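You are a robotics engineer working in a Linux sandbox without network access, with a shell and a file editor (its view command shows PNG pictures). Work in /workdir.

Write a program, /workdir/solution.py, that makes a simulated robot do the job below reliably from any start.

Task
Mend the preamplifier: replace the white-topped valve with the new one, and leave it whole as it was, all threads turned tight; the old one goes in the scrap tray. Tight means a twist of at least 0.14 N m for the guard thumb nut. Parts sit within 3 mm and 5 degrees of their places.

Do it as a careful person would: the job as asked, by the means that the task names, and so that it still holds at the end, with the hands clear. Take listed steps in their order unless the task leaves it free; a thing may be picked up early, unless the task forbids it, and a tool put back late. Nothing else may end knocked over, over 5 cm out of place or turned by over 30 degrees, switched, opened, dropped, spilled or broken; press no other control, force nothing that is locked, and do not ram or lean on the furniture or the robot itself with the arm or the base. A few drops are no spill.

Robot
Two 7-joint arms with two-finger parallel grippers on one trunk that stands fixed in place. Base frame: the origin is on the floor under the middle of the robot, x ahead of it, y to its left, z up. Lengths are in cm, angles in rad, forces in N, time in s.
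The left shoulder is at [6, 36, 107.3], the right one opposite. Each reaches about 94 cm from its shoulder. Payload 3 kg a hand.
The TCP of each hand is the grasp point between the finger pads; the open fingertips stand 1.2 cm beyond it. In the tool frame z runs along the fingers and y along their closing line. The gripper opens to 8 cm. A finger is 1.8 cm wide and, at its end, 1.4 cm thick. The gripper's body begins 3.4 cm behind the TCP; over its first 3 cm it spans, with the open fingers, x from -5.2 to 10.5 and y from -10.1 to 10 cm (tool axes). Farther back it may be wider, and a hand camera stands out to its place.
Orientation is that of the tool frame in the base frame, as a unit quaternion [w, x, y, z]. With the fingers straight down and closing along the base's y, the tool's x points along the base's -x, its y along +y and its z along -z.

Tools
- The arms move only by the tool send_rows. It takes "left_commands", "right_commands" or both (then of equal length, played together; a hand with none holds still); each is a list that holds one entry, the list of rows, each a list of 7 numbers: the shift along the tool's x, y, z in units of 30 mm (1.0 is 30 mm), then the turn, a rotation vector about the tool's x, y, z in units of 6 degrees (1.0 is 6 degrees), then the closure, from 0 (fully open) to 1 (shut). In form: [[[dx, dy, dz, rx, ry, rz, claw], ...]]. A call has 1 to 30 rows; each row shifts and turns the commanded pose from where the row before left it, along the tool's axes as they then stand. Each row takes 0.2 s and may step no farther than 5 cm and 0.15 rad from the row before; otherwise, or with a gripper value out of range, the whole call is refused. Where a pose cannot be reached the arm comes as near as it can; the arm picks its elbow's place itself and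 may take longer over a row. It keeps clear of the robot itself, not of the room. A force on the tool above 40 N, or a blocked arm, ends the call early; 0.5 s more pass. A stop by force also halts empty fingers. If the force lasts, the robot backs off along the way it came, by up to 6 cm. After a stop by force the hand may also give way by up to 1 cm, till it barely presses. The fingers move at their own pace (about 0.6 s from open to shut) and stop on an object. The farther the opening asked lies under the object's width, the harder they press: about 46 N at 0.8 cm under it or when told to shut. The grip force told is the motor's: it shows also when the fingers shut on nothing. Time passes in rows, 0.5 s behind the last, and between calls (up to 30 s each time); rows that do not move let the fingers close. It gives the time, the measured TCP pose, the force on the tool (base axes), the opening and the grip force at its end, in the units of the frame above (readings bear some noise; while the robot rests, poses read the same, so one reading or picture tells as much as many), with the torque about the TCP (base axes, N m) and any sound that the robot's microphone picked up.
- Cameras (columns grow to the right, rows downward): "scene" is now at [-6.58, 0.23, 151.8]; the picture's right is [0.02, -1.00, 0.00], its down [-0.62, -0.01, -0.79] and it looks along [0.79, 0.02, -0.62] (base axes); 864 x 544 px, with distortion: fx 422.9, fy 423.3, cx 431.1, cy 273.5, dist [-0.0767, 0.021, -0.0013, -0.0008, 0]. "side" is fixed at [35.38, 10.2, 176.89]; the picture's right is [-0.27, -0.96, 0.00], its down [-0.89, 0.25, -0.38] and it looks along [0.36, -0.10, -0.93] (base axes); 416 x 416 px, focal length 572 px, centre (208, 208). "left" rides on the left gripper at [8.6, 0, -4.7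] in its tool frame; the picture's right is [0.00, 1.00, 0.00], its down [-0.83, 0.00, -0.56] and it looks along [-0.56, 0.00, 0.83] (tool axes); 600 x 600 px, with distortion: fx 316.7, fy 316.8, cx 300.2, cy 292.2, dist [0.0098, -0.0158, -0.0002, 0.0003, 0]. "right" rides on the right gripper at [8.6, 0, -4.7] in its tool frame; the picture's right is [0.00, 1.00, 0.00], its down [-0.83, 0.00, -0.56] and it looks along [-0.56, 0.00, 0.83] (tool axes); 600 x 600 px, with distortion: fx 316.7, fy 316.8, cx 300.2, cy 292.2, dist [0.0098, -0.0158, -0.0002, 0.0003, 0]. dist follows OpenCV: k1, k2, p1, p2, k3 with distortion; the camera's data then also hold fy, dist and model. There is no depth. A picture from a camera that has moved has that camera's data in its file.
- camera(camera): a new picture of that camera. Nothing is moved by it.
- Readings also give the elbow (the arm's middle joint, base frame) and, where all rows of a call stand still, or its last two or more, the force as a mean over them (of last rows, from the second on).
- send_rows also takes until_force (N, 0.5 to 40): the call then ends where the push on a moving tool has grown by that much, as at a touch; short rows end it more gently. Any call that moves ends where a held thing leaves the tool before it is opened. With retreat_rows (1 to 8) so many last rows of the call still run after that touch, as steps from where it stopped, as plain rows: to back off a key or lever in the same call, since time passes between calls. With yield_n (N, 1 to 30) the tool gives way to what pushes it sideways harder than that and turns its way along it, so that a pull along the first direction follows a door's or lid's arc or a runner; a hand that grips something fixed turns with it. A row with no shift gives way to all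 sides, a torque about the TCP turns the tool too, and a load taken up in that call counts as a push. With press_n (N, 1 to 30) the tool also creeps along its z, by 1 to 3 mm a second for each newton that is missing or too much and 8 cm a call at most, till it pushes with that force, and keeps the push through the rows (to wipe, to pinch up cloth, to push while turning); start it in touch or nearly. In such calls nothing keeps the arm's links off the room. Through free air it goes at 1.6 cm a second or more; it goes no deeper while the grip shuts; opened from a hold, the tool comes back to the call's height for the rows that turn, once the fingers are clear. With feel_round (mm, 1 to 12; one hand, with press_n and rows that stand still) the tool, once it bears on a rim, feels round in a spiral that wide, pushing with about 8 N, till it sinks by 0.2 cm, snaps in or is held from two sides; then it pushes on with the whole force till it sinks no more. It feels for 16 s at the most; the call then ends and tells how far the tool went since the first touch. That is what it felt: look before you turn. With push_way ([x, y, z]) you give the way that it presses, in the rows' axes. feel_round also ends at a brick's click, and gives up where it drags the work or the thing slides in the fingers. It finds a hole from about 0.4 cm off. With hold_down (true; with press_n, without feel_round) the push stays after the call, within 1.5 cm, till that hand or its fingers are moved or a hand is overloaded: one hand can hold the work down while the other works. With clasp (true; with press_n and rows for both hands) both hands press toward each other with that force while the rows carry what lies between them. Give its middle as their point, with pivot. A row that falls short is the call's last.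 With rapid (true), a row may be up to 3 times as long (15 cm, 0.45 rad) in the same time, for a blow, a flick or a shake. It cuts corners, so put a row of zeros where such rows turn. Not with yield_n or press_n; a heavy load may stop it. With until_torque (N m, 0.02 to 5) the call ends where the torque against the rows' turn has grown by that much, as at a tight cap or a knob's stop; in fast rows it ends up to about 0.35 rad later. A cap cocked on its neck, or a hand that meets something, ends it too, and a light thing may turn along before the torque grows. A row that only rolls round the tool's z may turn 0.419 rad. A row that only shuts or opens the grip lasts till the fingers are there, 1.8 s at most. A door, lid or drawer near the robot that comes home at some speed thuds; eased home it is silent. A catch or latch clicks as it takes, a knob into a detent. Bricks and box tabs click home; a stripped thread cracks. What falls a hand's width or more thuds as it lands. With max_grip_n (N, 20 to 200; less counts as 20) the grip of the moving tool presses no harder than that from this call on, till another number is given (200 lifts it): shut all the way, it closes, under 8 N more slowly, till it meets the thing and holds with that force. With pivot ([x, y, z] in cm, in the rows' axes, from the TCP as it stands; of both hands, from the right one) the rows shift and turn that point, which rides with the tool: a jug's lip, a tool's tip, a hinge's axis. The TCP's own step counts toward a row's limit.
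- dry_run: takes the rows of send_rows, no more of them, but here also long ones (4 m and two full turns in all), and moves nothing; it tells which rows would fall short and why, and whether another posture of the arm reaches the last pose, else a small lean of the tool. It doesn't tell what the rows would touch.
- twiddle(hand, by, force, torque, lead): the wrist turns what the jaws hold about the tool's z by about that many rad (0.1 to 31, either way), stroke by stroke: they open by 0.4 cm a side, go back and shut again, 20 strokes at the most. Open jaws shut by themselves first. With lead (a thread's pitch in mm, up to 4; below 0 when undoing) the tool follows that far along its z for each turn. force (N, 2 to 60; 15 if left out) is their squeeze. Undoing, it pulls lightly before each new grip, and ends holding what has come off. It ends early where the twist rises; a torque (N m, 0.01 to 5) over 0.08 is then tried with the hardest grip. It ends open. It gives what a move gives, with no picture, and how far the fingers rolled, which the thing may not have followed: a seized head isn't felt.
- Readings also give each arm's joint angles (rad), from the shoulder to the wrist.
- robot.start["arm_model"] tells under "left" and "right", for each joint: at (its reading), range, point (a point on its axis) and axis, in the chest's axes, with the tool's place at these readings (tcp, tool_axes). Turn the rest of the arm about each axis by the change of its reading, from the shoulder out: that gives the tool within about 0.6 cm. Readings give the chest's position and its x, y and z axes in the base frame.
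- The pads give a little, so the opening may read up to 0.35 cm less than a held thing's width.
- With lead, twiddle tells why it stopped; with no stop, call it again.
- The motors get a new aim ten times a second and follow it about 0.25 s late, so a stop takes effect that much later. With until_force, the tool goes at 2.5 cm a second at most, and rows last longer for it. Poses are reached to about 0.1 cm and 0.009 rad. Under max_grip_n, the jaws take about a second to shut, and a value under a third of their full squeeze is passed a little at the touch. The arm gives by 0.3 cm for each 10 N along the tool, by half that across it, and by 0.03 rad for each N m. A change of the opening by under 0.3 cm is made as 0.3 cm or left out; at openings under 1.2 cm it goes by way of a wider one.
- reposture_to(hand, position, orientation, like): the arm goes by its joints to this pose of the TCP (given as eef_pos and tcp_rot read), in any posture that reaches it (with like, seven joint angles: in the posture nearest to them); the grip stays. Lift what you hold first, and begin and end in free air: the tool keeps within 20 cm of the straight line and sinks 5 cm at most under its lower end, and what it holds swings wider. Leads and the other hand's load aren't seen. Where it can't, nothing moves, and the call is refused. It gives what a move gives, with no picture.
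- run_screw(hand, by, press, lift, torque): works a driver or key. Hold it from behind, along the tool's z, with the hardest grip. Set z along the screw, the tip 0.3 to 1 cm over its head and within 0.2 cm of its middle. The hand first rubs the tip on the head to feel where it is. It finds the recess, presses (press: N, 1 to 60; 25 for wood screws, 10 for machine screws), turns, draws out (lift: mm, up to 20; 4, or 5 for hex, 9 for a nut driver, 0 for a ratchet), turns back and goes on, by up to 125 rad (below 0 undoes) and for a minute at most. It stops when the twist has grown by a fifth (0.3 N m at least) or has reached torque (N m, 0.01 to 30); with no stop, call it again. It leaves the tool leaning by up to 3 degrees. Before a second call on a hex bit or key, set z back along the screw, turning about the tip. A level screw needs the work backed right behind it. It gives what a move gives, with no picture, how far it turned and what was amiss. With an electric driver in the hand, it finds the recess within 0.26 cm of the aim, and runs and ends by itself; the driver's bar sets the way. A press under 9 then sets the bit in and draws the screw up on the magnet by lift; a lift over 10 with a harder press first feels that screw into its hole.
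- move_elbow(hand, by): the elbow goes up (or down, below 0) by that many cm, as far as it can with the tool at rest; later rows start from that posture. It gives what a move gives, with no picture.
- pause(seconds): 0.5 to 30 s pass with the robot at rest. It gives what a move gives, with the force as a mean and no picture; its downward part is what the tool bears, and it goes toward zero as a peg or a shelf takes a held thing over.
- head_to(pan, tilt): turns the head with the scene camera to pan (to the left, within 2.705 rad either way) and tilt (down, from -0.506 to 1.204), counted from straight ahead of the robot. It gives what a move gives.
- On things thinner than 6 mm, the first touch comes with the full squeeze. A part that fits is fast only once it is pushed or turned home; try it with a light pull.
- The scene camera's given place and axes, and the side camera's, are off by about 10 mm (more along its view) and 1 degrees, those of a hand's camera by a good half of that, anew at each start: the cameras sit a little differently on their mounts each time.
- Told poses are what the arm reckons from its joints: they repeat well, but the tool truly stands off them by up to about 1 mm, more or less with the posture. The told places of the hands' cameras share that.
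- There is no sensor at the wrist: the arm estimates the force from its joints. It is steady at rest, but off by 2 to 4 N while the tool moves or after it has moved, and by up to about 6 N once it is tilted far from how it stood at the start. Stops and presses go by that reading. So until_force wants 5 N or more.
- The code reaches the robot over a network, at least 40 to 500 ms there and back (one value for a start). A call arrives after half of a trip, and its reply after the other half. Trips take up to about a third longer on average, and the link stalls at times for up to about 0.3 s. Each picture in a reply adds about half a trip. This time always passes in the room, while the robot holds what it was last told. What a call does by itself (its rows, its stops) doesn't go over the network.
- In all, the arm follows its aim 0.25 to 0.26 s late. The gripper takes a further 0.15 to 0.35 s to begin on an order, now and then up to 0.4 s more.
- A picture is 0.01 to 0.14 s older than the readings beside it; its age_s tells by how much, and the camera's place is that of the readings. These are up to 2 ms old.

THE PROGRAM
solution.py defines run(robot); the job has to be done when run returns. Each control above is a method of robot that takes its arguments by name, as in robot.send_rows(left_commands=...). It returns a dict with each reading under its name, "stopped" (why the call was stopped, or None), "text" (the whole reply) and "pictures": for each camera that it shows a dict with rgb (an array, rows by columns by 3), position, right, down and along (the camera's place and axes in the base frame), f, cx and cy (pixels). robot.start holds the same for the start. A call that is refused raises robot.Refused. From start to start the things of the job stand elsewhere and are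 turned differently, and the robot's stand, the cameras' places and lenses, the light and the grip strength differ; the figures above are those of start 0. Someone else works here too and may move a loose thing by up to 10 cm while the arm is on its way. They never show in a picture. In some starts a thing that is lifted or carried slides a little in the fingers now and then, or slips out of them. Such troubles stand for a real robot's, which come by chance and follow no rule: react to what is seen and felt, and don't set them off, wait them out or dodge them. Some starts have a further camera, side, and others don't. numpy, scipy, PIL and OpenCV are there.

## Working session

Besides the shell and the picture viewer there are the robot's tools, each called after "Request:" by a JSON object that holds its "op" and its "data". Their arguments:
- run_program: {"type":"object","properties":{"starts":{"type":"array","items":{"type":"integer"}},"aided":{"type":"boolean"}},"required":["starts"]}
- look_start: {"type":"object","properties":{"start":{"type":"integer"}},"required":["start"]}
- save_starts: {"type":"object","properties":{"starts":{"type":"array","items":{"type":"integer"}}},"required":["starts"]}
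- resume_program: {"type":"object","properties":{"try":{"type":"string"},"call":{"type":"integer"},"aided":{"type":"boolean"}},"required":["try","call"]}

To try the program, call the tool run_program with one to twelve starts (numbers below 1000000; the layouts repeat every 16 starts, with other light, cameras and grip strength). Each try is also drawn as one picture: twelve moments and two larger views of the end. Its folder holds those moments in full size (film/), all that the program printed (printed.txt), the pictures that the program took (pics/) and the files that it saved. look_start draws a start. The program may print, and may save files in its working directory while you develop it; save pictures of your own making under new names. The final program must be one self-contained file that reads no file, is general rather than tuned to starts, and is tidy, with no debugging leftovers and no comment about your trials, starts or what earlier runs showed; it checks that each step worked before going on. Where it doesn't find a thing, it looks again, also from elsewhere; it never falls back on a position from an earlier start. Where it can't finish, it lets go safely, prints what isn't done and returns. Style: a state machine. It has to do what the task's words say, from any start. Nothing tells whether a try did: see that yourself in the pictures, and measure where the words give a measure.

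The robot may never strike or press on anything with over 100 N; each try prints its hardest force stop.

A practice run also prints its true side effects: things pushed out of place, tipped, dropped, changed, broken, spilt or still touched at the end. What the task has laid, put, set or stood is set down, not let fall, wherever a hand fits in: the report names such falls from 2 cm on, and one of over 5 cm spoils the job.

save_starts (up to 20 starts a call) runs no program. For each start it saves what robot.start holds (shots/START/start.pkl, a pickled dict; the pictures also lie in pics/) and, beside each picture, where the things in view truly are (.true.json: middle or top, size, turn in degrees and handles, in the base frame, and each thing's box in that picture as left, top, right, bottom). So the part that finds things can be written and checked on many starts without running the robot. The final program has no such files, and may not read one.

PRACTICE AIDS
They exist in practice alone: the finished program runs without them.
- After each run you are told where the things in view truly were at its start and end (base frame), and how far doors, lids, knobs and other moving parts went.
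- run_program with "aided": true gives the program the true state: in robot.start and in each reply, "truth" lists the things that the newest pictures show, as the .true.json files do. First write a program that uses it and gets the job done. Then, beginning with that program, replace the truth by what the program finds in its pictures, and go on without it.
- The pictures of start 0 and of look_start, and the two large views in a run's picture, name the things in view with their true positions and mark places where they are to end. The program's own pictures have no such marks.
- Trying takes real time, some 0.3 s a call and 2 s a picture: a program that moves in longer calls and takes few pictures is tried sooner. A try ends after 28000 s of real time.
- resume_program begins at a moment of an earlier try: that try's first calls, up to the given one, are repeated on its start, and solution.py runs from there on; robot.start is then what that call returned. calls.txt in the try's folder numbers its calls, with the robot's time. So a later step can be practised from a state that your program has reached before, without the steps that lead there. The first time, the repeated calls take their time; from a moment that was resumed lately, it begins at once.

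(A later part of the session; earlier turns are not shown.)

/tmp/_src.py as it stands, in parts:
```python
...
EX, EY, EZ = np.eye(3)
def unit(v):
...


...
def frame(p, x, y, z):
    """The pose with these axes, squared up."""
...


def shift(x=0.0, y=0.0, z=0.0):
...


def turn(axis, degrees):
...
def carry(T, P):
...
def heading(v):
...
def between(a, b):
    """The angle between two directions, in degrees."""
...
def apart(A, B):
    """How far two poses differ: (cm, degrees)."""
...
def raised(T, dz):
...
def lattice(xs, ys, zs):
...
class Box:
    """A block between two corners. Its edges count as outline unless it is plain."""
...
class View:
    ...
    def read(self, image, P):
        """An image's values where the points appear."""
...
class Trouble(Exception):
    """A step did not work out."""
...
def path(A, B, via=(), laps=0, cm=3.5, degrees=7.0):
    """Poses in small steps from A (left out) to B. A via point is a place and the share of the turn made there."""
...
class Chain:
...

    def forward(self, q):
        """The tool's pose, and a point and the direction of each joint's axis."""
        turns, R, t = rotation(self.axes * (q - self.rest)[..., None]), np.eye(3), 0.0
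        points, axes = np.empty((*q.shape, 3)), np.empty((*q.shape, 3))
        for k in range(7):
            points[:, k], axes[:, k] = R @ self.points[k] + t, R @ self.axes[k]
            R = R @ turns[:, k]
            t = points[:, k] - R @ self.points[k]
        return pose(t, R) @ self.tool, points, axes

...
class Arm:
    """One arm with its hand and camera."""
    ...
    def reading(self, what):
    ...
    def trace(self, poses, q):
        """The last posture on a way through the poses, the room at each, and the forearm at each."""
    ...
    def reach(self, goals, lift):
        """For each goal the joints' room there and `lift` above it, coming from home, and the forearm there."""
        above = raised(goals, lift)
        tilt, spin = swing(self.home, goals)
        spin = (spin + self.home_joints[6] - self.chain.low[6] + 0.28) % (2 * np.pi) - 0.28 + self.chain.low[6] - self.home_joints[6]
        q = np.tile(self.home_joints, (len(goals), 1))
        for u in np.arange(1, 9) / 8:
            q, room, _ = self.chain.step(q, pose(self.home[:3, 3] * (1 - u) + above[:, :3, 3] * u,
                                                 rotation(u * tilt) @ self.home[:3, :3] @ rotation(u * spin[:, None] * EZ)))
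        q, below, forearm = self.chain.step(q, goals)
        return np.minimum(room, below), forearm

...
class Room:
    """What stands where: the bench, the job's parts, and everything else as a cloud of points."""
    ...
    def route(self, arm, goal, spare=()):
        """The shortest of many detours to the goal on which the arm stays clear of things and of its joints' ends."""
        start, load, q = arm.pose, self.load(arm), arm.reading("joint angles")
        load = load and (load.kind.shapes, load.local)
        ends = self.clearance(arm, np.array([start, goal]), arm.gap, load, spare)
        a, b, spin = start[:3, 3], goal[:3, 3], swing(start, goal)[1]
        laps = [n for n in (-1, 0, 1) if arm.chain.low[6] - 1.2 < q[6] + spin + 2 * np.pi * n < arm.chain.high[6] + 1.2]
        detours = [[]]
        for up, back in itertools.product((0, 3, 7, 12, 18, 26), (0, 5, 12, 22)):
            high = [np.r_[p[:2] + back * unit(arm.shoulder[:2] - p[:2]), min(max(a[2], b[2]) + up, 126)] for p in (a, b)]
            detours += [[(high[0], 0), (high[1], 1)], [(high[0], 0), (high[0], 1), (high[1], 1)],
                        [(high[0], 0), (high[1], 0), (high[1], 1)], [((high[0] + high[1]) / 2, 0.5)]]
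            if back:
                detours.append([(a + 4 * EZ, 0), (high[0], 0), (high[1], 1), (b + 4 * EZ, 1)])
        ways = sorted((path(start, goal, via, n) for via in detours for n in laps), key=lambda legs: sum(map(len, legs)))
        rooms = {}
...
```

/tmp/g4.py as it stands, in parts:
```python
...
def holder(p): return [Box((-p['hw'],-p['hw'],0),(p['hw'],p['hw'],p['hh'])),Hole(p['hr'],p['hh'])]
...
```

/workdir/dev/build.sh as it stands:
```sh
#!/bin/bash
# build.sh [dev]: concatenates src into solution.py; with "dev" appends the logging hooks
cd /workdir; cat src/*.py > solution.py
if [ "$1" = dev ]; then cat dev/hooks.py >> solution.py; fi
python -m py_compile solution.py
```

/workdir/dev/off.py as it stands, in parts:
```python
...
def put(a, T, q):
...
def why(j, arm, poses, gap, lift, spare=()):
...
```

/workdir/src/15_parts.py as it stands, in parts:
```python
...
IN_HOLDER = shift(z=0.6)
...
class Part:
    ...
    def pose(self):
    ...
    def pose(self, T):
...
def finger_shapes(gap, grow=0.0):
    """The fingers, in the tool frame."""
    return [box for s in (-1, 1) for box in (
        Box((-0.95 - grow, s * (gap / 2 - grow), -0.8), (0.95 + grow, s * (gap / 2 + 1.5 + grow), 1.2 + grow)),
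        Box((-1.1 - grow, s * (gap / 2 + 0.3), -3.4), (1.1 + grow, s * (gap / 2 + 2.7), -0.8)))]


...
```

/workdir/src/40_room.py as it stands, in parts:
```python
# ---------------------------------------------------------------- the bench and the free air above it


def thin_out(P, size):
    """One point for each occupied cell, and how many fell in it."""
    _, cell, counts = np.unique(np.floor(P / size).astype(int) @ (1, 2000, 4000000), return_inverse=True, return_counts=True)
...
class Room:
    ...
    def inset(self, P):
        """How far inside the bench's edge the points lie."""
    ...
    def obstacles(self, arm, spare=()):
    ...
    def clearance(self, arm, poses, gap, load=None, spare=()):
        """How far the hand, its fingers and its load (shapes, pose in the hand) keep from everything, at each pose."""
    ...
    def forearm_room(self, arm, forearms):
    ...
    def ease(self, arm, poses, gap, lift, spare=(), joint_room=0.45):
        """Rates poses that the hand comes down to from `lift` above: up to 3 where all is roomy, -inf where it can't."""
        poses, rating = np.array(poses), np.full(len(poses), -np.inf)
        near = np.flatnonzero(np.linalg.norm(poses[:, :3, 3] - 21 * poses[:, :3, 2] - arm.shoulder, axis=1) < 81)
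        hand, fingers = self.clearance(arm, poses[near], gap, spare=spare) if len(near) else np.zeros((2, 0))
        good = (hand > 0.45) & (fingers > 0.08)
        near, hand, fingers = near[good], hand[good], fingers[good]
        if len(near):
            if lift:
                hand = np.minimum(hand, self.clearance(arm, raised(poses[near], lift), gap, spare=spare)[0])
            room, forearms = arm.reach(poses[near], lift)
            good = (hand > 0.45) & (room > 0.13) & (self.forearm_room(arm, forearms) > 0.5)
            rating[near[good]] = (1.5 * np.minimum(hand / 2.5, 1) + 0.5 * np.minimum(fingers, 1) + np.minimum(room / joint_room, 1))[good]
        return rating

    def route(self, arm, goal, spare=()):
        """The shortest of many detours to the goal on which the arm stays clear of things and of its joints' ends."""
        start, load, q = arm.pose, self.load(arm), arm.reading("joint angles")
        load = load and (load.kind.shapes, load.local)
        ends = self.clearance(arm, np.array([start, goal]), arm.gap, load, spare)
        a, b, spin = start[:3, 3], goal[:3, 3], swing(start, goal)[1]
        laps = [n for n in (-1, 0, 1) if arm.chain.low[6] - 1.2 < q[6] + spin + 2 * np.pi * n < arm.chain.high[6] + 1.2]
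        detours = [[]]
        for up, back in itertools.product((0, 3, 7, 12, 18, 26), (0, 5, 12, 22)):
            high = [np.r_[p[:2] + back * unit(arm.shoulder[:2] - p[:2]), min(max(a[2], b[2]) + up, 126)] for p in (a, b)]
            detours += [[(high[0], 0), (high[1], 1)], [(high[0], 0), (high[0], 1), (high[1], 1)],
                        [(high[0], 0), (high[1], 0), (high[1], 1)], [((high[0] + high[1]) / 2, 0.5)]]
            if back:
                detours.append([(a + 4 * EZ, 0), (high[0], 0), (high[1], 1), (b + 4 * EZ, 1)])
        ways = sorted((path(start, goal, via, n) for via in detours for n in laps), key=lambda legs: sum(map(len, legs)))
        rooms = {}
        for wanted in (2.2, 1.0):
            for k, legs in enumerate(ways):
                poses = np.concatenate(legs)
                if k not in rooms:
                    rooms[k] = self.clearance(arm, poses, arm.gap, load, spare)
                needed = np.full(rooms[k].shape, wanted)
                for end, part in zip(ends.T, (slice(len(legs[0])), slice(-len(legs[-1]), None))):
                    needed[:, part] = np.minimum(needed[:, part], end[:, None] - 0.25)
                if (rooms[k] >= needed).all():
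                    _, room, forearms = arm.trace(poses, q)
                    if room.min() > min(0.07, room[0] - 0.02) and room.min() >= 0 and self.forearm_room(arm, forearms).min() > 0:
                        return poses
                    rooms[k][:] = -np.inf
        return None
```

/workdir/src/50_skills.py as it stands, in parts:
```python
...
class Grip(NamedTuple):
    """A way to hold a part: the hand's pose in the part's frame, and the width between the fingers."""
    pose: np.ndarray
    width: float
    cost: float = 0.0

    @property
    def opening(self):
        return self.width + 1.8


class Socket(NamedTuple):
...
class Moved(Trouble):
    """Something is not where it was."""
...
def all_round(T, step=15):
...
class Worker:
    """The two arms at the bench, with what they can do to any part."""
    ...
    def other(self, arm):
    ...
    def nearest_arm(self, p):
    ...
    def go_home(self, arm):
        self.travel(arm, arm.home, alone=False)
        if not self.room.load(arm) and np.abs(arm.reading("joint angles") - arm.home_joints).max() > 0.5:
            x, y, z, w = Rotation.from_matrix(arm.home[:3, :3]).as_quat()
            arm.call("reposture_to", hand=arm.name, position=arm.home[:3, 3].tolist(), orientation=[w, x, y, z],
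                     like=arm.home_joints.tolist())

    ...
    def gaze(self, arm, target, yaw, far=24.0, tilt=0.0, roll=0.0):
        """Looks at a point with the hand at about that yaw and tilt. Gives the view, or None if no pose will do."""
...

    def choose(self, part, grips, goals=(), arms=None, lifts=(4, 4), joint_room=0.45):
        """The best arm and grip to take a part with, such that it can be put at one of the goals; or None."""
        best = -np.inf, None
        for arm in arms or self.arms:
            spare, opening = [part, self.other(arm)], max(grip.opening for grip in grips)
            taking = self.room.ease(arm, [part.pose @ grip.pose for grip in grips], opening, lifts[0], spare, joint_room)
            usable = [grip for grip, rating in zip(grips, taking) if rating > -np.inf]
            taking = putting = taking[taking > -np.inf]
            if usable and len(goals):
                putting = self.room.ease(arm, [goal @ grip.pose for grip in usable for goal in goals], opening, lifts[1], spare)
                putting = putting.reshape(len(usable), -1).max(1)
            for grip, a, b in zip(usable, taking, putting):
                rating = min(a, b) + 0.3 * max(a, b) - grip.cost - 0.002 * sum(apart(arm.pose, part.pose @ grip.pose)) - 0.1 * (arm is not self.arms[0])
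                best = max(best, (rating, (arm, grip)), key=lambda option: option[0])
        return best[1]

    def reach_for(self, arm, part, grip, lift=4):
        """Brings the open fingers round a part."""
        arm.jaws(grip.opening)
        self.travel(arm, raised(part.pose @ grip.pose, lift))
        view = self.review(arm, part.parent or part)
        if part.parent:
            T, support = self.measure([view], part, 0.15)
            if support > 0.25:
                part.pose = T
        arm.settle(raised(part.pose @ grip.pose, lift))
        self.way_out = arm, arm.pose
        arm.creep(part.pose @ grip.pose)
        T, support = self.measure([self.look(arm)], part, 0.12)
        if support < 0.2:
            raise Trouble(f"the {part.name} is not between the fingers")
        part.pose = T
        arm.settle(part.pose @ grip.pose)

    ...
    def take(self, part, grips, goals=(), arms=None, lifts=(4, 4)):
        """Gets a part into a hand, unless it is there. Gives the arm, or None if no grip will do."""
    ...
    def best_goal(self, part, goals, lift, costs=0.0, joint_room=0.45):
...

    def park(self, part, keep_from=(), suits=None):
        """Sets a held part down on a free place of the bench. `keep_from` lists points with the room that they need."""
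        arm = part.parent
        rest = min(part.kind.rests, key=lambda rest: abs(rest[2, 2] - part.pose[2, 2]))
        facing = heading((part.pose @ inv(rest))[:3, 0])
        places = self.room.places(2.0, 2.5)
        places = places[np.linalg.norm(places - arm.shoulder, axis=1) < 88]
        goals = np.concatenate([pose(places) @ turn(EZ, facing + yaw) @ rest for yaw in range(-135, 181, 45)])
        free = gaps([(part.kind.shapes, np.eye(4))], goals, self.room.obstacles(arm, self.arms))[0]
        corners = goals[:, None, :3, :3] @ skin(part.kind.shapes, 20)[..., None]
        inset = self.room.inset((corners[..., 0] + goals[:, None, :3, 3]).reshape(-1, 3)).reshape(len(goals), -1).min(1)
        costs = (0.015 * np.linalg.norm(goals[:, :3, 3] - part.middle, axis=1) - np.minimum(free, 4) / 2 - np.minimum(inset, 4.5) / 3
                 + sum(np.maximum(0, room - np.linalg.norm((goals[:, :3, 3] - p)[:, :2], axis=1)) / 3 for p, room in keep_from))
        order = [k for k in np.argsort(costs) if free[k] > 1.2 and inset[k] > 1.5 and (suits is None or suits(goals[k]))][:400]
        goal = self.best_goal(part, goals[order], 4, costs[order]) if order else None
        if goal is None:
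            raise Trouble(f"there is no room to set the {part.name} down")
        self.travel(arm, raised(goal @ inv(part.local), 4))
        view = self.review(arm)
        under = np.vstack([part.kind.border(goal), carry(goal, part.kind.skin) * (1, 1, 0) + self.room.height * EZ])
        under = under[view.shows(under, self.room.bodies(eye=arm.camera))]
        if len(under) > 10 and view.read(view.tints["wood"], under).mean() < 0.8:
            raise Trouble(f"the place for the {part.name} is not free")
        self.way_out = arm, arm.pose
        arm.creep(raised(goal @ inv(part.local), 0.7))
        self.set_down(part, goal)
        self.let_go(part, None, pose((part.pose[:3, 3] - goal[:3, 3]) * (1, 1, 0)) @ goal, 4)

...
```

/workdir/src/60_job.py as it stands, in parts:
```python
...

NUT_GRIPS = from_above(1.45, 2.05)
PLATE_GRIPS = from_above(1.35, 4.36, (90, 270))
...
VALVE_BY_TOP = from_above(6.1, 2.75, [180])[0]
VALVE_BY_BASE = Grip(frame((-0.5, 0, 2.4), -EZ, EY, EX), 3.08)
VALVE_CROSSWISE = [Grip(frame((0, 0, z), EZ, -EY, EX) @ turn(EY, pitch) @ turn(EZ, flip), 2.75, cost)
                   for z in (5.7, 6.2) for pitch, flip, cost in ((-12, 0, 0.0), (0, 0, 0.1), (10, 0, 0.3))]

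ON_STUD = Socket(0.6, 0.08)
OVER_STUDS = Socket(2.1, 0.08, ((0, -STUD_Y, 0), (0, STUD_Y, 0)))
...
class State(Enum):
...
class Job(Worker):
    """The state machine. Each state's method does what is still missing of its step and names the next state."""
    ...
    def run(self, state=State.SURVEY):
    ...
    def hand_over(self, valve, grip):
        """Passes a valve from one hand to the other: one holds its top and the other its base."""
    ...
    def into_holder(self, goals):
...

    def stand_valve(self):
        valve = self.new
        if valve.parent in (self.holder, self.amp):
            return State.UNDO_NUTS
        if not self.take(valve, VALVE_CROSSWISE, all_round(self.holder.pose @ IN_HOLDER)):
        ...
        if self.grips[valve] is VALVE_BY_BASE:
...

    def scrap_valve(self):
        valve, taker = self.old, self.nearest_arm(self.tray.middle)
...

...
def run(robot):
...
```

View /tmp/m.png

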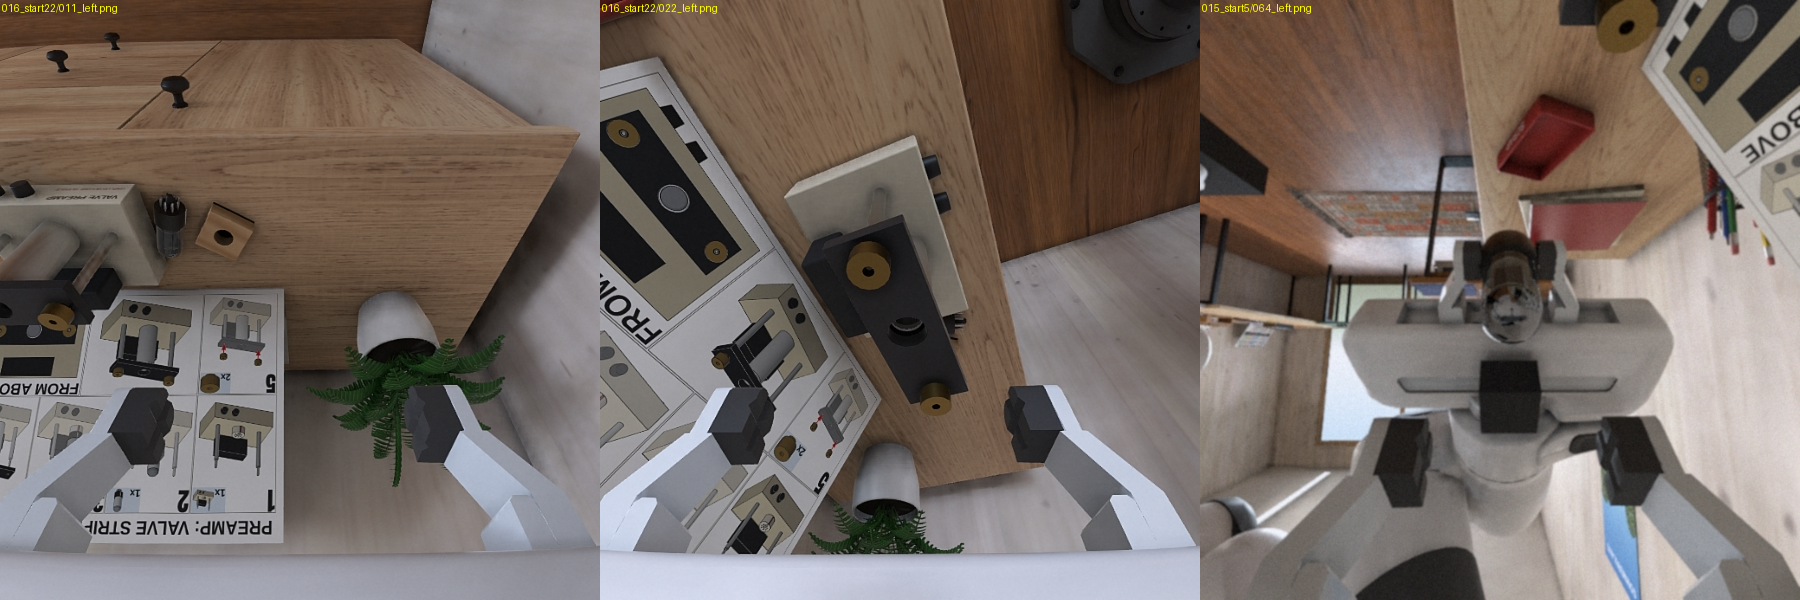

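```bash
cd /workdir; python - <<'EOF'
def sub(p, a, b, n=1):
    s = open(p).read(); assert s.count(a) >= 1, (p, a); open(p, "w").write(s.replace(a, b) if n == 0 else s.replace(a, b, n))
# fingers
sub("src/15_parts.py", '''    return [box for s in (-1, 1) for box in (
        Box((-0.95 - grow, s * (gap / 2 - grow), -0.8), (0.95 + grow, s * (gap / 2 + 1.5 + grow), 1.2 + grow)),
        Box((-1.1 - grow, s * (gap / 2 + 0.3), -3.4), (1.1 + grow, s * (gap / 2 + 2.7), -0.8)))]
''', '''    return [Box((-0.92 - grow, s * (gap / 2 - grow), z0), (0.92 + grow, s * (gap / 2 + thick + grow), z1 + grow))
            for s in (-1, 1) for z0, z1, thick in ((-0.8, 1.2, 1.5), (-1.8, -0.8, 2.1), (-3.4, -1.8, 2.65))]
''')
# ease: check the way down as well
sub("src/40_room.py", '''        hand, fingers = self.clearance(arm, poses[near], gap, spare=spare) if len(near) else np.zeros((2, 0))
        good = (hand > 0.45) & (fingers > 0.08)
        near, hand, fingers = near[good], hand[good], fingers[good]
        if len(near):
            if lift:
                hand = np.minimum(hand, self.clearance(arm, raised(poses[near], lift), gap, spare=spare)[0])
            room, forearms = arm.reach(poses[near], lift)
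            good = (hand > 0.45) & (room > 0.13) & (self.forearm_room(arm, forearms) > 0.5)
            rating[near[good]] = (1.5 * np.minimum(hand / 2.5, 1) + 0.5 * np.minimum(fingers, 1) + np.minimum(room / joint_room, 1))[good]
        return rating
''', '''        free = np.full((2, len(near)), 6.0)
        for up in np.linspace(0, lift, 3 if lift else 1):
            free = np.minimum(free, self.clearance(arm, raised(poses[near], up), gap, spare=spare))
            good = (free[0] > 0.4) & (free[1] > 0.05)
            near, free = near[good], free[:, good]
        if len(near):
            room, forearms = arm.reach(poses[near], lift)
            merit = 1.5 * np.minimum(free[0] / 2.5, 1) + 0.5 * np.minimum(free[1], 1) + np.minimum(room / joint_room, 1)
            rating[near] = np.where((room > 0.13) & (self.forearm_room(arm, forearms) > 0.5), merit, -np.inf)
        return rating

    def escape(self, arm, T, load, spare):
        """The small shifts that lead from a tight pose to where there is room, beginning with the pose itself."""
        steps, poses = unit(lattice((0, -1, 1), (0, -1, 1), (0, 1))), [T]
        for _ in range(9):
            trials = pose(steps) @ poses[-1]
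            free = np.minimum(self.clearance(arm, trials, arm.gap, load, spare), ROOMY + 0.3)
            best = (free.min(0) + 0.3 * free.sum(0) + 0.1 * steps[:, 2]).argmax()
            if free[:, 0].min() > ROOMY or best == 0:
                break
            poses.append(trials[best])
        return poses
''')
sub("src/40_room.py", '''        start, load, q = arm.pose, self.load(arm), arm.reading("joint angles")
        load = load and (load.kind.shapes, load.local)
''', '''        load, q = self.load(arm), arm.reading("joint angles")
        load = load and (load.kind.shapes, load.local)
        (*out, start), (*back_in, goal) = (self.escape(arm, T, load, spare) for T in (arm.pose, goal))
''')
sub("src/40_room.py", "        for wanted in (2.2, 1.0):", "        for wanted in (ROOMY, 1.0):")
sub("src/40_room.py", '''                if (rooms[k] >= needed).all():
''', '''                if (rooms[k] >= needed).all():
                    poses = [*out[1:], start, *poses, *back_in[::-1]][0 if out else 1:]
''')
sub("src/40_room.py", '''above it

''', '''above it

ROOMY = 2.2

''')
sub("src/50_skills.py", '''    cost: float = 0.0

    @property
    def opening(self):
        return self.width + 1.8
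''', '''    cost: float = 0.0
    slack: float = 1.8

    @property
    def opening(self):
        return self.width + self.slack
''')
s = open("src/50_skills.py").read()
a, b = s.index("    def choose("), s.index("    def reach_for(")
s = s[:a] + '''    def rate(self, arm, part, poses, grips, lift, joint_room=0.45):
        """How easily the arm gets at the part with each grip (rows), were it at each of the poses (columns)."""
        rating = np.full((len(grips), len(poses)), -np.inf)
        for opening in {grip.opening for grip in grips}:
            rows = [k for k, grip in enumerate(grips) if grip.opening == opening]
            hands = np.concatenate([np.array(poses) @ grips[k].pose for k in rows])
            rating[rows] = self.room.ease(arm, hands, opening, lift, [part, self.other(arm)], joint_room).reshape(len(rows), -1)
        return rating

    def choose(self, part, grips, goals=(), arms=None, lifts=(4, 4), joint_room=0.45):
        """The best arm and grip to take a part with, such that it can be put at one of the goals; or None."""
        best = -np.inf, None
        for arm in arms or self.arms:
            taking = self.rate(arm, part, [part.pose], grips, lifts[0], joint_room)[:, 0]
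            usable = [grip for grip, rating in zip(grips, taking) if rating > -np.inf]
            taking = taking[taking > -np.inf]
            putting = self.rate(arm, part, goals, usable, lifts[1]).max(1) if len(goals) else taking
            for grip, a, b in zip(usable, taking, putting):
                effort = grip.cost + 0.002 * sum(apart(arm.pose, part.pose @ grip.pose)) + 0.1 * self.arms.index(arm)
                best = max(best, (min(a, b) + 0.3 * max(a, b) - effort, (arm, grip)), key=lambda option: option[0])
        return best[1]

''' + s[b:]
open("src/50_skills.py", "w").write(s)
sub("src/50_skills.py", '''        order = [k for k in np.argsort(costs) if free[k] > 1.2 and inset[k] > 1.5 and (suits is None or suits(goals[k]))][:400]
        goal = self.best_goal(part, goals[order], 4, costs[order]) if order else None
        if goal is None:
''', '''        order = [k for k in np.argsort(costs) if free[k] > 1.2 and inset[k] > 1.5]
        for first in range(0, len(order), 300):
            some = order[first:first + 300]
            goal = self.best_goal(part, goals[some], 4, costs[some] - (merit(goals[some]) if merit else 0))
            if goal is not None:
                break
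        else:
''')
sub("src/50_skills.py", '''keep_from=(), suits=None):
        """Sets a held part down on a free place of the bench. `keep_from` lists points with the room that they need."""
''', '''keep_from=(), merit=None):
        """Sets a held part down on a free place of the bench.

        `keep_from` lists points with the room that they need, and `merit` rates poses for what is to come.
        """
''')
s = open("src/60_job.py").read()
a, b = s.index("VALVE_CROSSWISE ="), s.index("ON_STUD =")
s = s[:a] + '''VALVE_CROSSWISE = [crosswise(z, pitch, yaw=yaw, cost=cost + 0.1 * abs(z - 5.9) + 0.3 * (slack < 1), slack=slack)
                   for z in (5.3, 5.9, 6.7) for slack in (1.8, 0.8)
                   for pitch, yaw, cost in ((-12, 0, 0.0), (0, 0, 0.1), (-46, 180, 0.4))]

''' + s[b:]
s = s.replace('''NUT_GRIPS =''', '''
def crosswise(z, pitch, roll=0.0, yaw=0.0, aside=0.0, short=0.2, cost=0.0, slack=0.8):
    """A grip from above across a lying valve, z along it. The hand leans to the pins by `pitch`, and with no `yaw` its
    camera is on the dome's side."""
    T = frame((0, 0, z), EZ, -EY, EX) @ turn(EX, roll) @ turn(EY, pitch) @ turn(EZ, yaw) @ shift(y=aside, z=-short)
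    return Grip(T, 3.0 if z < 4.3 else 2.75, cost, slack)


NUT_GRIPS =''', 1)
a, b = s.index("    def stand_valve("), s.index("    def scrap_valve(")
s = s[:a] + '''    def any_grips(self, arm, valve):
        """Searches for the crosswise grips that keep farthest from what lies round a valve."""
        dice, grips = np.random.default_rng(0), []
        low, high = np.array([(1.6, -45, -20, -7, -0.2, 0.1), (6.9, 55, 20, 7, 0.2, 0.85)])
        for flip in (0, 180):
            tried = dice.uniform(low, high, (700, 6))
            for scatter in (0.1, 0.04, 0.02, 0.0):
                costs = np.abs(tried - (4.5, 0, 0, 0, 0, 0.2)) @ (0.02, 0.003, 0.01, 0.03, 0.6, 0.6)
                found = [crosswise(*(row + (0, 0, 0, flip, 0, 0)), cost) for row, cost in zip(tried, costs)]
                hands = valve.pose @ np.array([grip.pose for grip in found])
                hand, fingers = np.minimum(*[self.room.clearance(arm, raised(hands, up), 3.7, spare=[valve, *self.arms]) for up in (0, 3)])
                merit = np.minimum(np.minimum(hand - 0.4, fingers), 0.4) + 0.05 * np.minimum(hand, 2.5) - 0.1 * costs
                best = np.argsort(-merit + (arm.reach(hands, 3)[0] < 0.15))[:15]
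                tried = np.clip(np.repeat(tried[best], 15, 0) + dice.normal(0, scatter, (225, 6)) * (high - low), low, high)
            grips += [found[k] for k in best]
        return grips

    def lay_handier(self, valve, ways):
        """Picks up an awkwardly lying valve anyhow and lays it down to suit one of the ways (an arm and its grips)."""
        arms = sorted(self.arms, key=lambda arm: np.linalg.norm(arm.shoulder - valve.middle))
        if not any(self.take(valve, self.any_grips(arm, valve), arms=[arm], lifts=(3, 0)) for arm in arms):
            raise Trouble(f"no grip suits the {valve.name}")
        self.park(valve, [(self.holder.middle, 9)], lambda goals: -np.abs(goals[:, 1, 2]) / 2 + np.max(
            [self.rate(arm, valve, goals, [grip], 4)[0] - grip.cost for arm, grips in ways for grip in grips], 0))

    def stand_valve(self):
        valve, seats = self.new, all_round(self.holder.pose @ IN_HOLDER)
        if valve.parent in (self.holder, self.amp):
            return State.UNDO_NUTS
        placer = self.nearest_arm(self.holder.middle)
        fitting = self.rate(placer, valve, seats, VALVE_CROSSWISE, 4).max(1) > -np.inf
        ways = [(placer, list(itertools.compress(VALVE_CROSSWISE, fitting))), (self.other(placer), [VALVE_BY_BASE])]
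        if valve.parent and not any(self.grips[valve] is grip for grip in (*VALVE_CROSSWISE, VALVE_BY_BASE, VALVE_BY_TOP)):
            self.lay_handier(valve, ways)
        if not any(self.take(valve, grips, seats if arm is placer else (), [arm]) for arm, grips in ways):
            self.lay_handier(valve, ways)
            raise Moved("the new valve lay awkwardly and was laid down anew")
        if self.grips[valve] is VALVE_BY_BASE:
            self.hand_over(valve, VALVE_BY_TOP)
        self.into_holder(all_round(self.holder.pose @ IN_HOLDER))
        return State.UNDO_NUTS

''' + s[b:]
s = s.replace("VALVE_BY_BASE = Grip(frame((-0.5, 0, 2.4), -EZ, EY, EX), 3.08)", "VALVE_BY_BASE = Grip(frame((-0.5, 0, 2.4), -EZ, EY, EX), 3.08, 1.0)")
open("src/60_job.py", "w").write(s)
EOF
cat > dev/plan.py <<'EOF'
"""kinematic rehearsal of the whole job: plan.py LAYOUTS [seed] [v]"""
exec(open("/workdir/dev/off.py").read())
import time, io, contextlib, traceback
J = [None]; NOTE = []; V = "v" in sys.argv; T_ = [0.0]; RNG = [np.random.default_rng(0)]
def play(self, poses, **o):
    j = J[0]; poses = list(poses)
    q, room, fore = self.trace(poses, self.reading("joint angles"))
    if room.min() < 0.02: NOTE.append(f"JOINT {self.name} {room.min():.2f} {q} at {poses[-1][:3, 3]}")
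    load = j.room.load(self)
    c = j.room.clearance(self, np.array(poses), self.gap)[0].min()
    if c < 0.25: NOTE.append(f"CLOSE {self.name} {c:.2f} at {poses[-1][:3, 3]}")
    put(self, poses[-1], q); T_[0] += 0.2 * len(poses) + 0.7
    self.readings["text"] = "snap"
    if V: print("   ", self.name, len(poses), poses[-1][:3, 3], f"yaw {heading(-poses[-1][:3, 0]):.0f} lean {between(poses[-1][:3, 2], -EZ):.0f} room {room.min():.2f} clear {c:.1f}")
Arm.play = play
def call(self, tool, **k):
    if tool == "reposture_to": put(self, self.home, self.home_joints); NOTE.append("repost")
    return {"text": "come off torque asked", "stopped": None}
Arm.call = call
def jaws(self, gap):
    self.claw = float(np.clip(1 - gap / 8, 0, 1)); self.readings[f"{self.name}_finger_gap"] = gap or W[0]
Arm.jaws = jaws; W = [2.0]
_c = Worker.close_on
def close_on(self, arm, part, grip): W[0] = grip.width; _c(self, arm, part, grip)
Worker.close_on = close_on
def feel(self, goal, cm=0.2):
    load = J[0].room.load(self)
    if cm <= 0.2 and load: goal = raised(goal, 0.55)
    self.play(path(self.pose, goal, cm=cm)[0]); return False
Arm.feel = feel
class Blind:
    tints = {"wood": None}
    def shows(s, P, b=()): return np.zeros(len(P), bool)
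Worker.look = lambda s, arm: Blind()
Worker.review = lambda s, arm, wanted=None: Blind()
Worker.check_hold = lambda s, arm, view=None: None
Worker.take_stock = lambda s, *a: None
Worker.measure = lambda s, views, part, *a, **k: (part.pose, 0.7)
def find_stripe(s, arm):
    for yaw in (0, 75, -75, -135, 130):
        if s.gaze(arm, carry(s.new.pose, (0, 0, 3)), yaw, 17) is None: NOTE.append(f"nogaze{yaw}")
    if not getattr(s, "rolled", 0): s.new.pose = s.new.pose @ turn(EZ, RNG[0].uniform(0, 360)); s.rolled = 1
    return True
Job.find_stripe = find_stripe
if hasattr(Job, "inspect"): Job.inspect = lambda s: State.DONE
_lg = Worker.let_go
def let_go(s, part, parent, T, lift):
    NOTE.append(f"{part.parent.name[0]}:{part.name.split()[0]}" + (f"@{(part.middle - s.amp.pose[:3, 3])[:2].round().astype(int).tolist()}".replace(" ", "") if parent is None else ""))
    _lg(s, part, parent, T, lift)
Worker.let_go = let_go
def jostle(j, part, rng):
    for _ in range(200):
        a, r = rng.uniform(0, 6.28), rng.uniform(3, 10); T = shift(r * np.cos(a), r * np.sin(a)) @ part.pose; P = carry(T, part.kind.skin)
        if j.room.inset(P).min() > 1 and KDTree(j.room.obstacles(j.arms[0], [part, *j.arms])).query(P)[0].min() > 1.5 and min(np.linalg.norm((T[:3, 3] - a.shoulder)[:2]) for a in j.arms) < 80:
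            part.pose = T; return
if __name__ == "__main__":
  seed = int(sys.argv[2]) if len(sys.argv) > 2 and sys.argv[2].isdigit() else 0
  for n in eval(sys.argv[1]):
    J[0] = j = load(f"/workdir/dev/st/{n}.pkl", n); NOTE.clear(); T_[0] = 0; t = time.process_time(); RNG[0] = rng = np.random.default_rng(seed * 100 + n)
    if seed:
        for p in (j.new, j.holder, j.tray): jostle(j, p, rng)
    out = io.StringIO()
    with contextlib.redirect_stdout(sys.stdout if V else out):
        try: j.run(State.STAND_VALVE)
        except Exception: traceback.print_exc(file=sys.stdout)
    lines = Counter(l for l in out.getvalue().split("\n") if l and "mended" not in l)
    print(n, f"cpu {time.process_time() - t:.0f} t {T_[0]:.0f}", " ".join(NOTE)[:420], "".join(f"\n      {c}x {l[:150]}" for l, c in lines.items()), flush=True)
EOF
export OMP_NUM_THREADS=1; (python dev/plan.py "range(8)" > /tmp/p1.txt 2>&1 &  python dev/plan.py "range(8,16)" > /tmp/p2.txt 2>&1; wait); cat /tmp/p1.txt /tmp/p2.txt
```

```text
0 cpu 28 t 294 l:new l:left@[-1,28] r:right@[-1,-36] l:guard@[1,36] l:shield@[-3,22] repost r:old repost nogaze130 l:new l:shield l:guard 
1 cpu 26 t 277 l:new l:left@[1,26] l:right@[-1,-16] l:guard@[3,46] l:shield@[-3,20] r:old repost nogaze130 l:new l:shield l:guard 
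2 cpu 32 t 311 l:new@[2,32] l:new l:left@[-2,33] r:right@[6,-43] l:guard@[0,45] l:shield@[0,27] r:old repost repost nogaze130 l:new l:shield l:guard 
      1x Trying to stand the new valve in the holder: the new valve lay awkwardly and was laid down anew
3 cpu 25 t 275 l:new l:left@[-2,24] l:right@[-2,-16] l:guard@[-4,36] l:shield@[0,18] repost r:old repost nogaze130 l:new l:shield l:guard 
4 cpu 17 t 285 l:new l:left@[0,27] r:right@[-2,-35] l:guard@[0,35] l:shield@[-2,21] repost r:old repost nogaze130 l:new l:shield l:guard 
5 cpu 52 t 323 l:new@[-1,24] l:new l:left@[-2,28] l:right@[-2,-18] l:guard@[2,44] l:shield@[-2,22] r:old repost nogaze130 l:new l:shield l:guard repost 
      1x Trying to stand the new valve in the holder: the new valve lay awkwardly and was laid down anew
6 cpu 118 t 7  
      8x Trying to stand the new valve in the holder: no grip suits the new valve
      1x Not done: stand the new valve in the holder; undo the thumb nuts; take off the guard plate; take off the shield; put the old valve in the scrap tray; 
7 cpu 85 t 165 l:new l:left@[1,24] l:right@[-3,-22] l:guard@[1,36] l:shield@[3,-14] repost r:old repost 
      8x Trying to fit the new valve: the left arm has no free way
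      1x Not done: fit the new valve; put the shield back; put the guard plate back; tighten the thumb nuts; check the work
8 cpu 30 t 296 l:new@[-2,26] l:new l:left@[-2,-17] l:right@[0,29] l:guard@[2,47] l:shield@[-2,23] r:old repost nogaze130 l:new l:shield l:guard repost 
      1x Trying to stand the new valve in the holder: the new valve lay awkwardly and was laid down anew
9 cpu 42 t 317 l:new@[-1,24] repost l:new l:left@[-1,29] r:right@[-1,-39] l:guard@[1,45] l:shield@[-3,23] r:old repost repost nogaze130 l:new l:shield l:guard repost 
      1x Trying to stand the new valve in the holder: the new valve lay awkwardly and was laid down anew
10 cpu 37 t 295 l:new@[-1,25] l:new l:left@[-1,30] l:right@[-3,-18] l:guard@[1,46] l:shield@[-1,24] r:old repost nogaze130 l:new l:shield l:guard 
      1x Trying to stand the new valve in the holder: the new valve lay awkwardly and was laid down anew
11 cpu 26 t 270 l:new repost l:left@[-3,23] l:right@[-1,-21] l:guard@[1,31] l:shield@[-1,-15] r:old repost nogaze130 l:new l:shield l:guard 
12 cpu 18 t 277 l:new l:left@[-1,26] l:right@[-3,32] l:guard@[1,48] l:shield@[-1,40] repost r:old repost nogaze130 l:new l:shield l:guard repost 
13 cpu 109 t 49 l:new@[-1,30] l:new 
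      1x Trying to stand the new valve in the holder: the new valve lay awkwardly and was laid down anew
      8x Trying to undo the thumb nuts: the left arm has no free way
      1x Not done: undo the thumb nuts; take off the guard plate; take off the shield; put the old valve in the scrap tray; fit the new valve; put the shield b
14 cpu 17 t 272 l:new l:left@[-1,29] l:right@[-3,35] l:guard@[-1,45] l:shield@[-3,23] repost r:old repost nogaze130 l:new l:shield l:guard 
15 cpu 42 t 310 l:new@[1,30] l:new l:left@[1,27] l:right@[-3,33] repost l:guard@[1,47] l:shield@[-3,39] r:old repost repost nogaze130 l:new l:shield l:guard 
      1x Trying to stand the new valve in the holder: the new valve lay awkwardly and was laid down anew
```

```bash
cd /workdir; cat > /tmp/a.py <<'EOF'
import sys; N = int(sys.argv[1]); seed = int(sys.argv[2]) if len(sys.argv) > 2 else 0; sys.argv = ["x"]; __name__ = "m"
exec(open("/workdir/dev/plan.py").read())
J[0] = j = load(f"/workdir/dev/st/{N}.pkl", N); RNG[0] = rng = np.random.default_rng(seed * 100 + N)
if seed:
    for p in (j.new, j.holder, j.tray): jostle(j, p, rng)
_r = Room.route
def route(s, arm, goal, *a):
    r = _r(s, arm, goal, *a)
    if r is None:
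        print("FAIL from", arm.pose[:3, 3], heading(-arm.pose[:3, 0]), arm.pose[:3, 2], arm.reading("joint angles"), "to", goal[:3, 3], heading(-goal[:3, 0]), goal[:3, 2], "load", s.load(arm) and s.load(arm).name)
        print(arm.chain.low, arm.chain.high)
        print([T[:3, 3] for T in s.escape(arm, arm.pose, None, ())], s.clearance(arm, np.array([arm.pose, goal]), arm.gap))
        for lap in (-1, 0, 1):
            P = np.concatenate(path(arm.pose, goal, [(arm.pose[:3, 3] + (0, 0, 10), 0), (goal[:3, 3] + (0, 0, 5), 1)], lap)); q, room, f = arm.trace(P, arm.reading("joint angles")); print(lap, room.min(), q, s.forearm_room(arm, f).min(), s.clearance(arm, P, arm.gap).min(1))
        sys.exit()
    return r
Room.route = route
j.run(State.STAND_VALVE)
EOF
python /tmp/a.py 7 & python /tmp/a.py 13 > /tmp/p2.txt; wait; cat /tmp/p2.txt
```

```text
FAIL from [63.4  22.39 92.99] 75.0 [ 0.  0. -1.] [ 0.25  0.3  -0.02  2.06  0.01  0.78  1.54] to [63.4  24.15 92.99] -75.0 [ 0.  0. -1.] load None
[-2.86 -1.73 -2.86  0.56 -2.86 -0.58 -3.65] [2.86 1.73 2.86 3.04 2.86 3.12 2.08]
[array([63.4 , 22.39, 92.99])] [[2.77 6.  ]
 [6.   6.  ]]
-1 -1.0 [ 1.39  1.67 -1.76  1.96  1.59  1.79  2.08] 17.80971018254722 [6.   5.46]
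0 0.5373551628751423 [ 0.04  0.29  0.17  2.07 -0.07  0.78 -1.06] 26.6881453879965 [6. 6.]
1 -1.0 [-0.97  1.71  1.78  1.97 -1.63  1.82 -3.65] 17.266564657301018 [6.   5.43]
Trying to stand the new valve in the holder: the new valve lay awkwardly and was laid down anew
FAIL from [69.88 43.69 85.68] -125.73486343814062 [ 0.03  0.03 -1.  ] [-0.42  0.58  0.33  1.87 -0.31  0.71 -2.11] to [69.28 42.91 85.67] 54.376406716637156 [ 0.14  0.2  -0.97] load None
[-2.86 -1.73 -2.86  0.56 -2.86 -0.58 -3.65] [2.86 1.73 2.86 3.04 2.86 3.12 2.08]
[array([69.88, 43.69, 85.68])] [[3.07 6.  ]
 [2.23 2.27]]
-1 1.02051001011616 [ 0.12  0.52 -0.22  2.01 -0.19  0.47  1.06] 17.638792993233437 [2.17 2.27]
0 -1.0 [-1.17  1.26  1.36  1.9  -1.59  1.29 -3.65] 18.95818471240686 [1.65 2.27]
1 -1.0 [-1.17  1.26  1.36  1.9  -1.6   1.3  -3.65] 18.958141228605072 [1.2  2.27]
```

```bash
cd /workdir; cat > dev/sub.py <<'EOF'
def sub(p, a, b, n=1):
    p = "/workdir/src/" + [f for f in __import__("os").listdir("/workdir/src") if f.startswith(str(p))][0] if "/" not in str(p) else p
    s = open(p).read(); assert s.count(a) >= 1, (p, a); open(p, "w").write(s.replace(a, b) if n == 0 else s.replace(a, b, n))
def span(p, a, b, new):
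    p = "/workdir/src/" + [f for f in __import__("os").listdir("/workdir/src") if f.startswith(str(p))][0] if "/" not in str(p) else p
    s = open(p).read(); i = s.index(a); k = s.index(b, i) if b else len(s); open(p, "w").write(s[:i] + new + s[k:])
EOF
python - <<'EOF'
exec(open("/workdir/dev/sub.py").read())
sub(30, '''    def forward(self, q):''', '''    def spin_range(self, q):
        """How far the last joint lets the tool spin about its axis from a posture, either way."""
        return np.sort((np.array([self.low[6], self.high[6]]) - q[6]) * np.sign(self.axes[6] @ self.tool[:3, 2]))

    def forward(self, q):''')
sub(30, '''        spin = (spin + self.home_joints[6] - self.chain.low[6] + 0.28) % (2 * np.pi) - 0.28 + self.chain.low[6] - self.home_joints[6]
''', '''        least = self.chain.spin_range(self.home_joints).mean() - np.pi
        spin = (spin - least) % (2 * np.pi) + least
''')
sub(40, '''        laps = [n for n in (-1, 0, 1) if arm.chain.low[6] - 1.2 < q[6] + spin + 2 * np.pi * n < arm.chain.high[6] + 1.2]
''', '''        least, most = arm.chain.spin_range(q)
        laps = [n for n in (-1, 0, 1) if least - 1.2 < spin + 2 * np.pi * n < most + 1.2]
''')
EOF
cat > /tmp/a6.py <<'EOF'
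exec(open("/workdir/dev/off.py").read())
j = load(f"/workdir/dev/st/6.pkl", 6); arm, R = j.arms
G = j.any_grips(arm, j.new)
why(j, arm, [j.new.pose @ g.pose for g in G[:3] + G[15:18]], 3.8, 3, [j.new, R])
for g in G[:2] + G[15:17]: print(g.pose[:3, 3], g.pose[:3, 2], g.pose[:3, 1], g.cost)
EOF
python /tmp/a6.py; export OMP_NUM_THREADS=1; (python dev/plan.py "[7,1,2,15]" > /tmp/p1.txt 2>&1 &  python dev/plan.py "[13,5,9,10]" > /tmp/p2.txt 2>&1; wait); cat /tmp/p1.txt /tmp/p2.txt
```

```text
[[52.87  0.46 -0.26  0.36  0.23  6.13]
 [53.5   0.37 -0.27  0.33  0.3   7.01]
 [53.47  0.35 -0.29  0.28  0.21  6.79]
 [57.02  0.39 -0.08  0.44  0.69 12.34]
 [57.04  0.41 -0.09  0.37  0.71 12.54]
 [56.93  0.48 -0.07  0.51  0.68 12.19]]
[-0.36 -0.12  1.29] [0.77 0.03 0.64] [ 0.08 -1.   -0.04] 0.5278054465183123
[-0.42 -0.12  1.27] [0.79 0.04 0.61] [ 0.08 -1.   -0.04] 0.5426397055758381
[-0.59  0.19  1.36] [ 0.87 -0.19  0.46] [ 0.23  0.97 -0.02] 0.6381854302541973
[-0.58  0.18  1.3 ] [ 0.86 -0.21  0.46] [ 0.25  0.97 -0.04] 0.6540217226242211
7 cpu 25 t 285 l:new l:left@[1,24] l:right@[-3,-22] l:guard@[1,36] l:shield@[3,-14] repost r:old repost l:new l:shield l:guard 
1 cpu 16 t 278 l:new l:left@[1,26] l:right@[-1,-16] l:guard@[3,46] l:shield@[-3,20] repost r:old repost l:new l:shield l:guard 
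2 cpu 26 t 318 l:new@[2,32] l:new l:left@[-2,29] r:right@[6,-43] l:guard@[2,47] l:shield@[6,13] r:old repost l:new l:shield l:guard 
      1x Trying to stand the new valve in the holder: the new valve lay awkwardly and was laid down anew
15 cpu 31 t 322 l:new@[1,30] l:new l:left@[-1,29] l:right@[-1,37] l:guard@[1,47] l:shield@[7,23] r:old repost l:new l:shield l:guard 
      1x Trying to stand the new valve in the holder: the new valve lay awkwardly and was laid down anew
13 cpu 24 t 281 l:new l:left@[-3,27] l:right@[-3,-19] l:guard@[1,35] l:shield@[3,-15] r:old repost nogaze130 l:new l:shield l:guard 
5 cpu 28 t 302 l:new@[2,22] l:new l:left@[0,28] l:right@[-2,22] l:guard@[2,48] l:shield@[0,-16] r:old repost l:new l:shield l:guard repost 
      1x Trying to stand the new valve in the holder: the new valve lay awkwardly and was laid down anew
9 cpu 36 t 328 l:new@[1,25] l:new repost l:left@[-3,29] r:right@[-1,-39] l:guard@[1,45] l:shield@[-3,23] r:old repost l:new l:shield l:guard repost 
      1x Trying to stand the new valve in the holder: the new valve lay awkwardly and was laid down anew
10 cpu 31 t 312 l:new@[-1,25] l:new l:left@[-1,26] l:right@[-1,-16] l:guard@[1,46] l:shield@[-1,34] repost r:old repost l:new l:shield l:guard 
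      1x Trying to stand the new valve in the holder: the new valve lay awkwardly and was laid down anew
```

```bash
cd /workdir; dev/build.sh dev
```

```text
(no output)
```

Request:
{"op": "run_program", "data": {"starts": [5], "aided": true}}

```text
start 5: the program ran to its end; ended at 603 s after 219 calls; force stops 0; side effects: none; picture: runs/021_start5/film.png
truly, at the start (base frame, cm): guard plate middle [71.1, 10.0, 93.9], turned -90.0 degrees; valve middle [71.8, 34.0, 81.5], turned 119.0 degrees; valve shield middle [71.1, 10.0, 88.8], turned -90.0 degrees; guard thumb nut middle [71.1, 15.6, 95.1], turned -90.0 degrees; guard thumb nut middle [71.1, 4.4, 95.1], turned -90.0 degrees; white-topped valve middle [71.1, 10.0, 88.7], turned -90.0 degrees; scrap tray top [71.9, -22.6, 80.4], turned -113.0 degrees; valve holder middle [72.1, 23.8, 81.0], turned -92.0 degrees; valve preamplifier middle [72.3, 10.0, 87.7], turned -90.0 degrees
truly, at the end (base frame, cm): guard plate middle [71.1, 10.0, 93.9], turned -90.0 degrees; valve middle [72.1, 23.8, 84.7], turned 94.0 degrees; valve shield middle [71.1, 10.0, 88.8], turned -90.0 degrees; guard thumb nut middle [71.1, 15.6, 95.6], turned -90.0 degrees; guard thumb nut middle [71.1, 4.4, 95.1], turned -90.0 degrees; white-topped valve middle [71.1, 10.0, 88.7], turned -90.0 degrees; scrap tray top [71.9, -22.6, 80.4], turned -113.0 degrees
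truly, parts that move: top sideboard drawer slides from 0 (shut) to 308 (open) mm: 0 at the start, 0 to 0 on the way, 0 at the end; left sideboard door turns from 0 (shut) to 108 (open) degrees: 0 at the start, 0 to 0 on the way, 0 at the end
Trying to stand the new valve in the holder: the new valve lay awkwardly and was laid down anew
Trying to stand the new valve in the holder: the left arm was stopped: stopped in row 12 (left hand): the arm was blocked (forearm on something outside); the commanded pose is now the measured one
Trying to undo the thumb nuts: the left arm was stopped: stopped in row 10 (left hand): the held thing left the tool; the commanded pose is now the measured one
Trying to undo the thumb nuts: not to be found: the left nut
Trying to undo the thumb nuts: not to be found: the left nut
Trying to undo the thumb nuts: not to be found: the holder, the left nut
Trying to undo the thumb nuts: not to be found: the holder, the left nut
Trying to undo the thumb nuts: not to be found: the holder, the left nut
Trying to undo the thumb nuts: not to be found: the holder, the left nut
Trying to undo the thumb nuts: not to be found: the holder, the left nut
Not done: undo the thumb nuts; take off the guard plate; take off the shield; put the old valve in the scrap tray; fit the new valve; put the shield back; put the guard plate back; tighten the thumb nuts; check the work
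```

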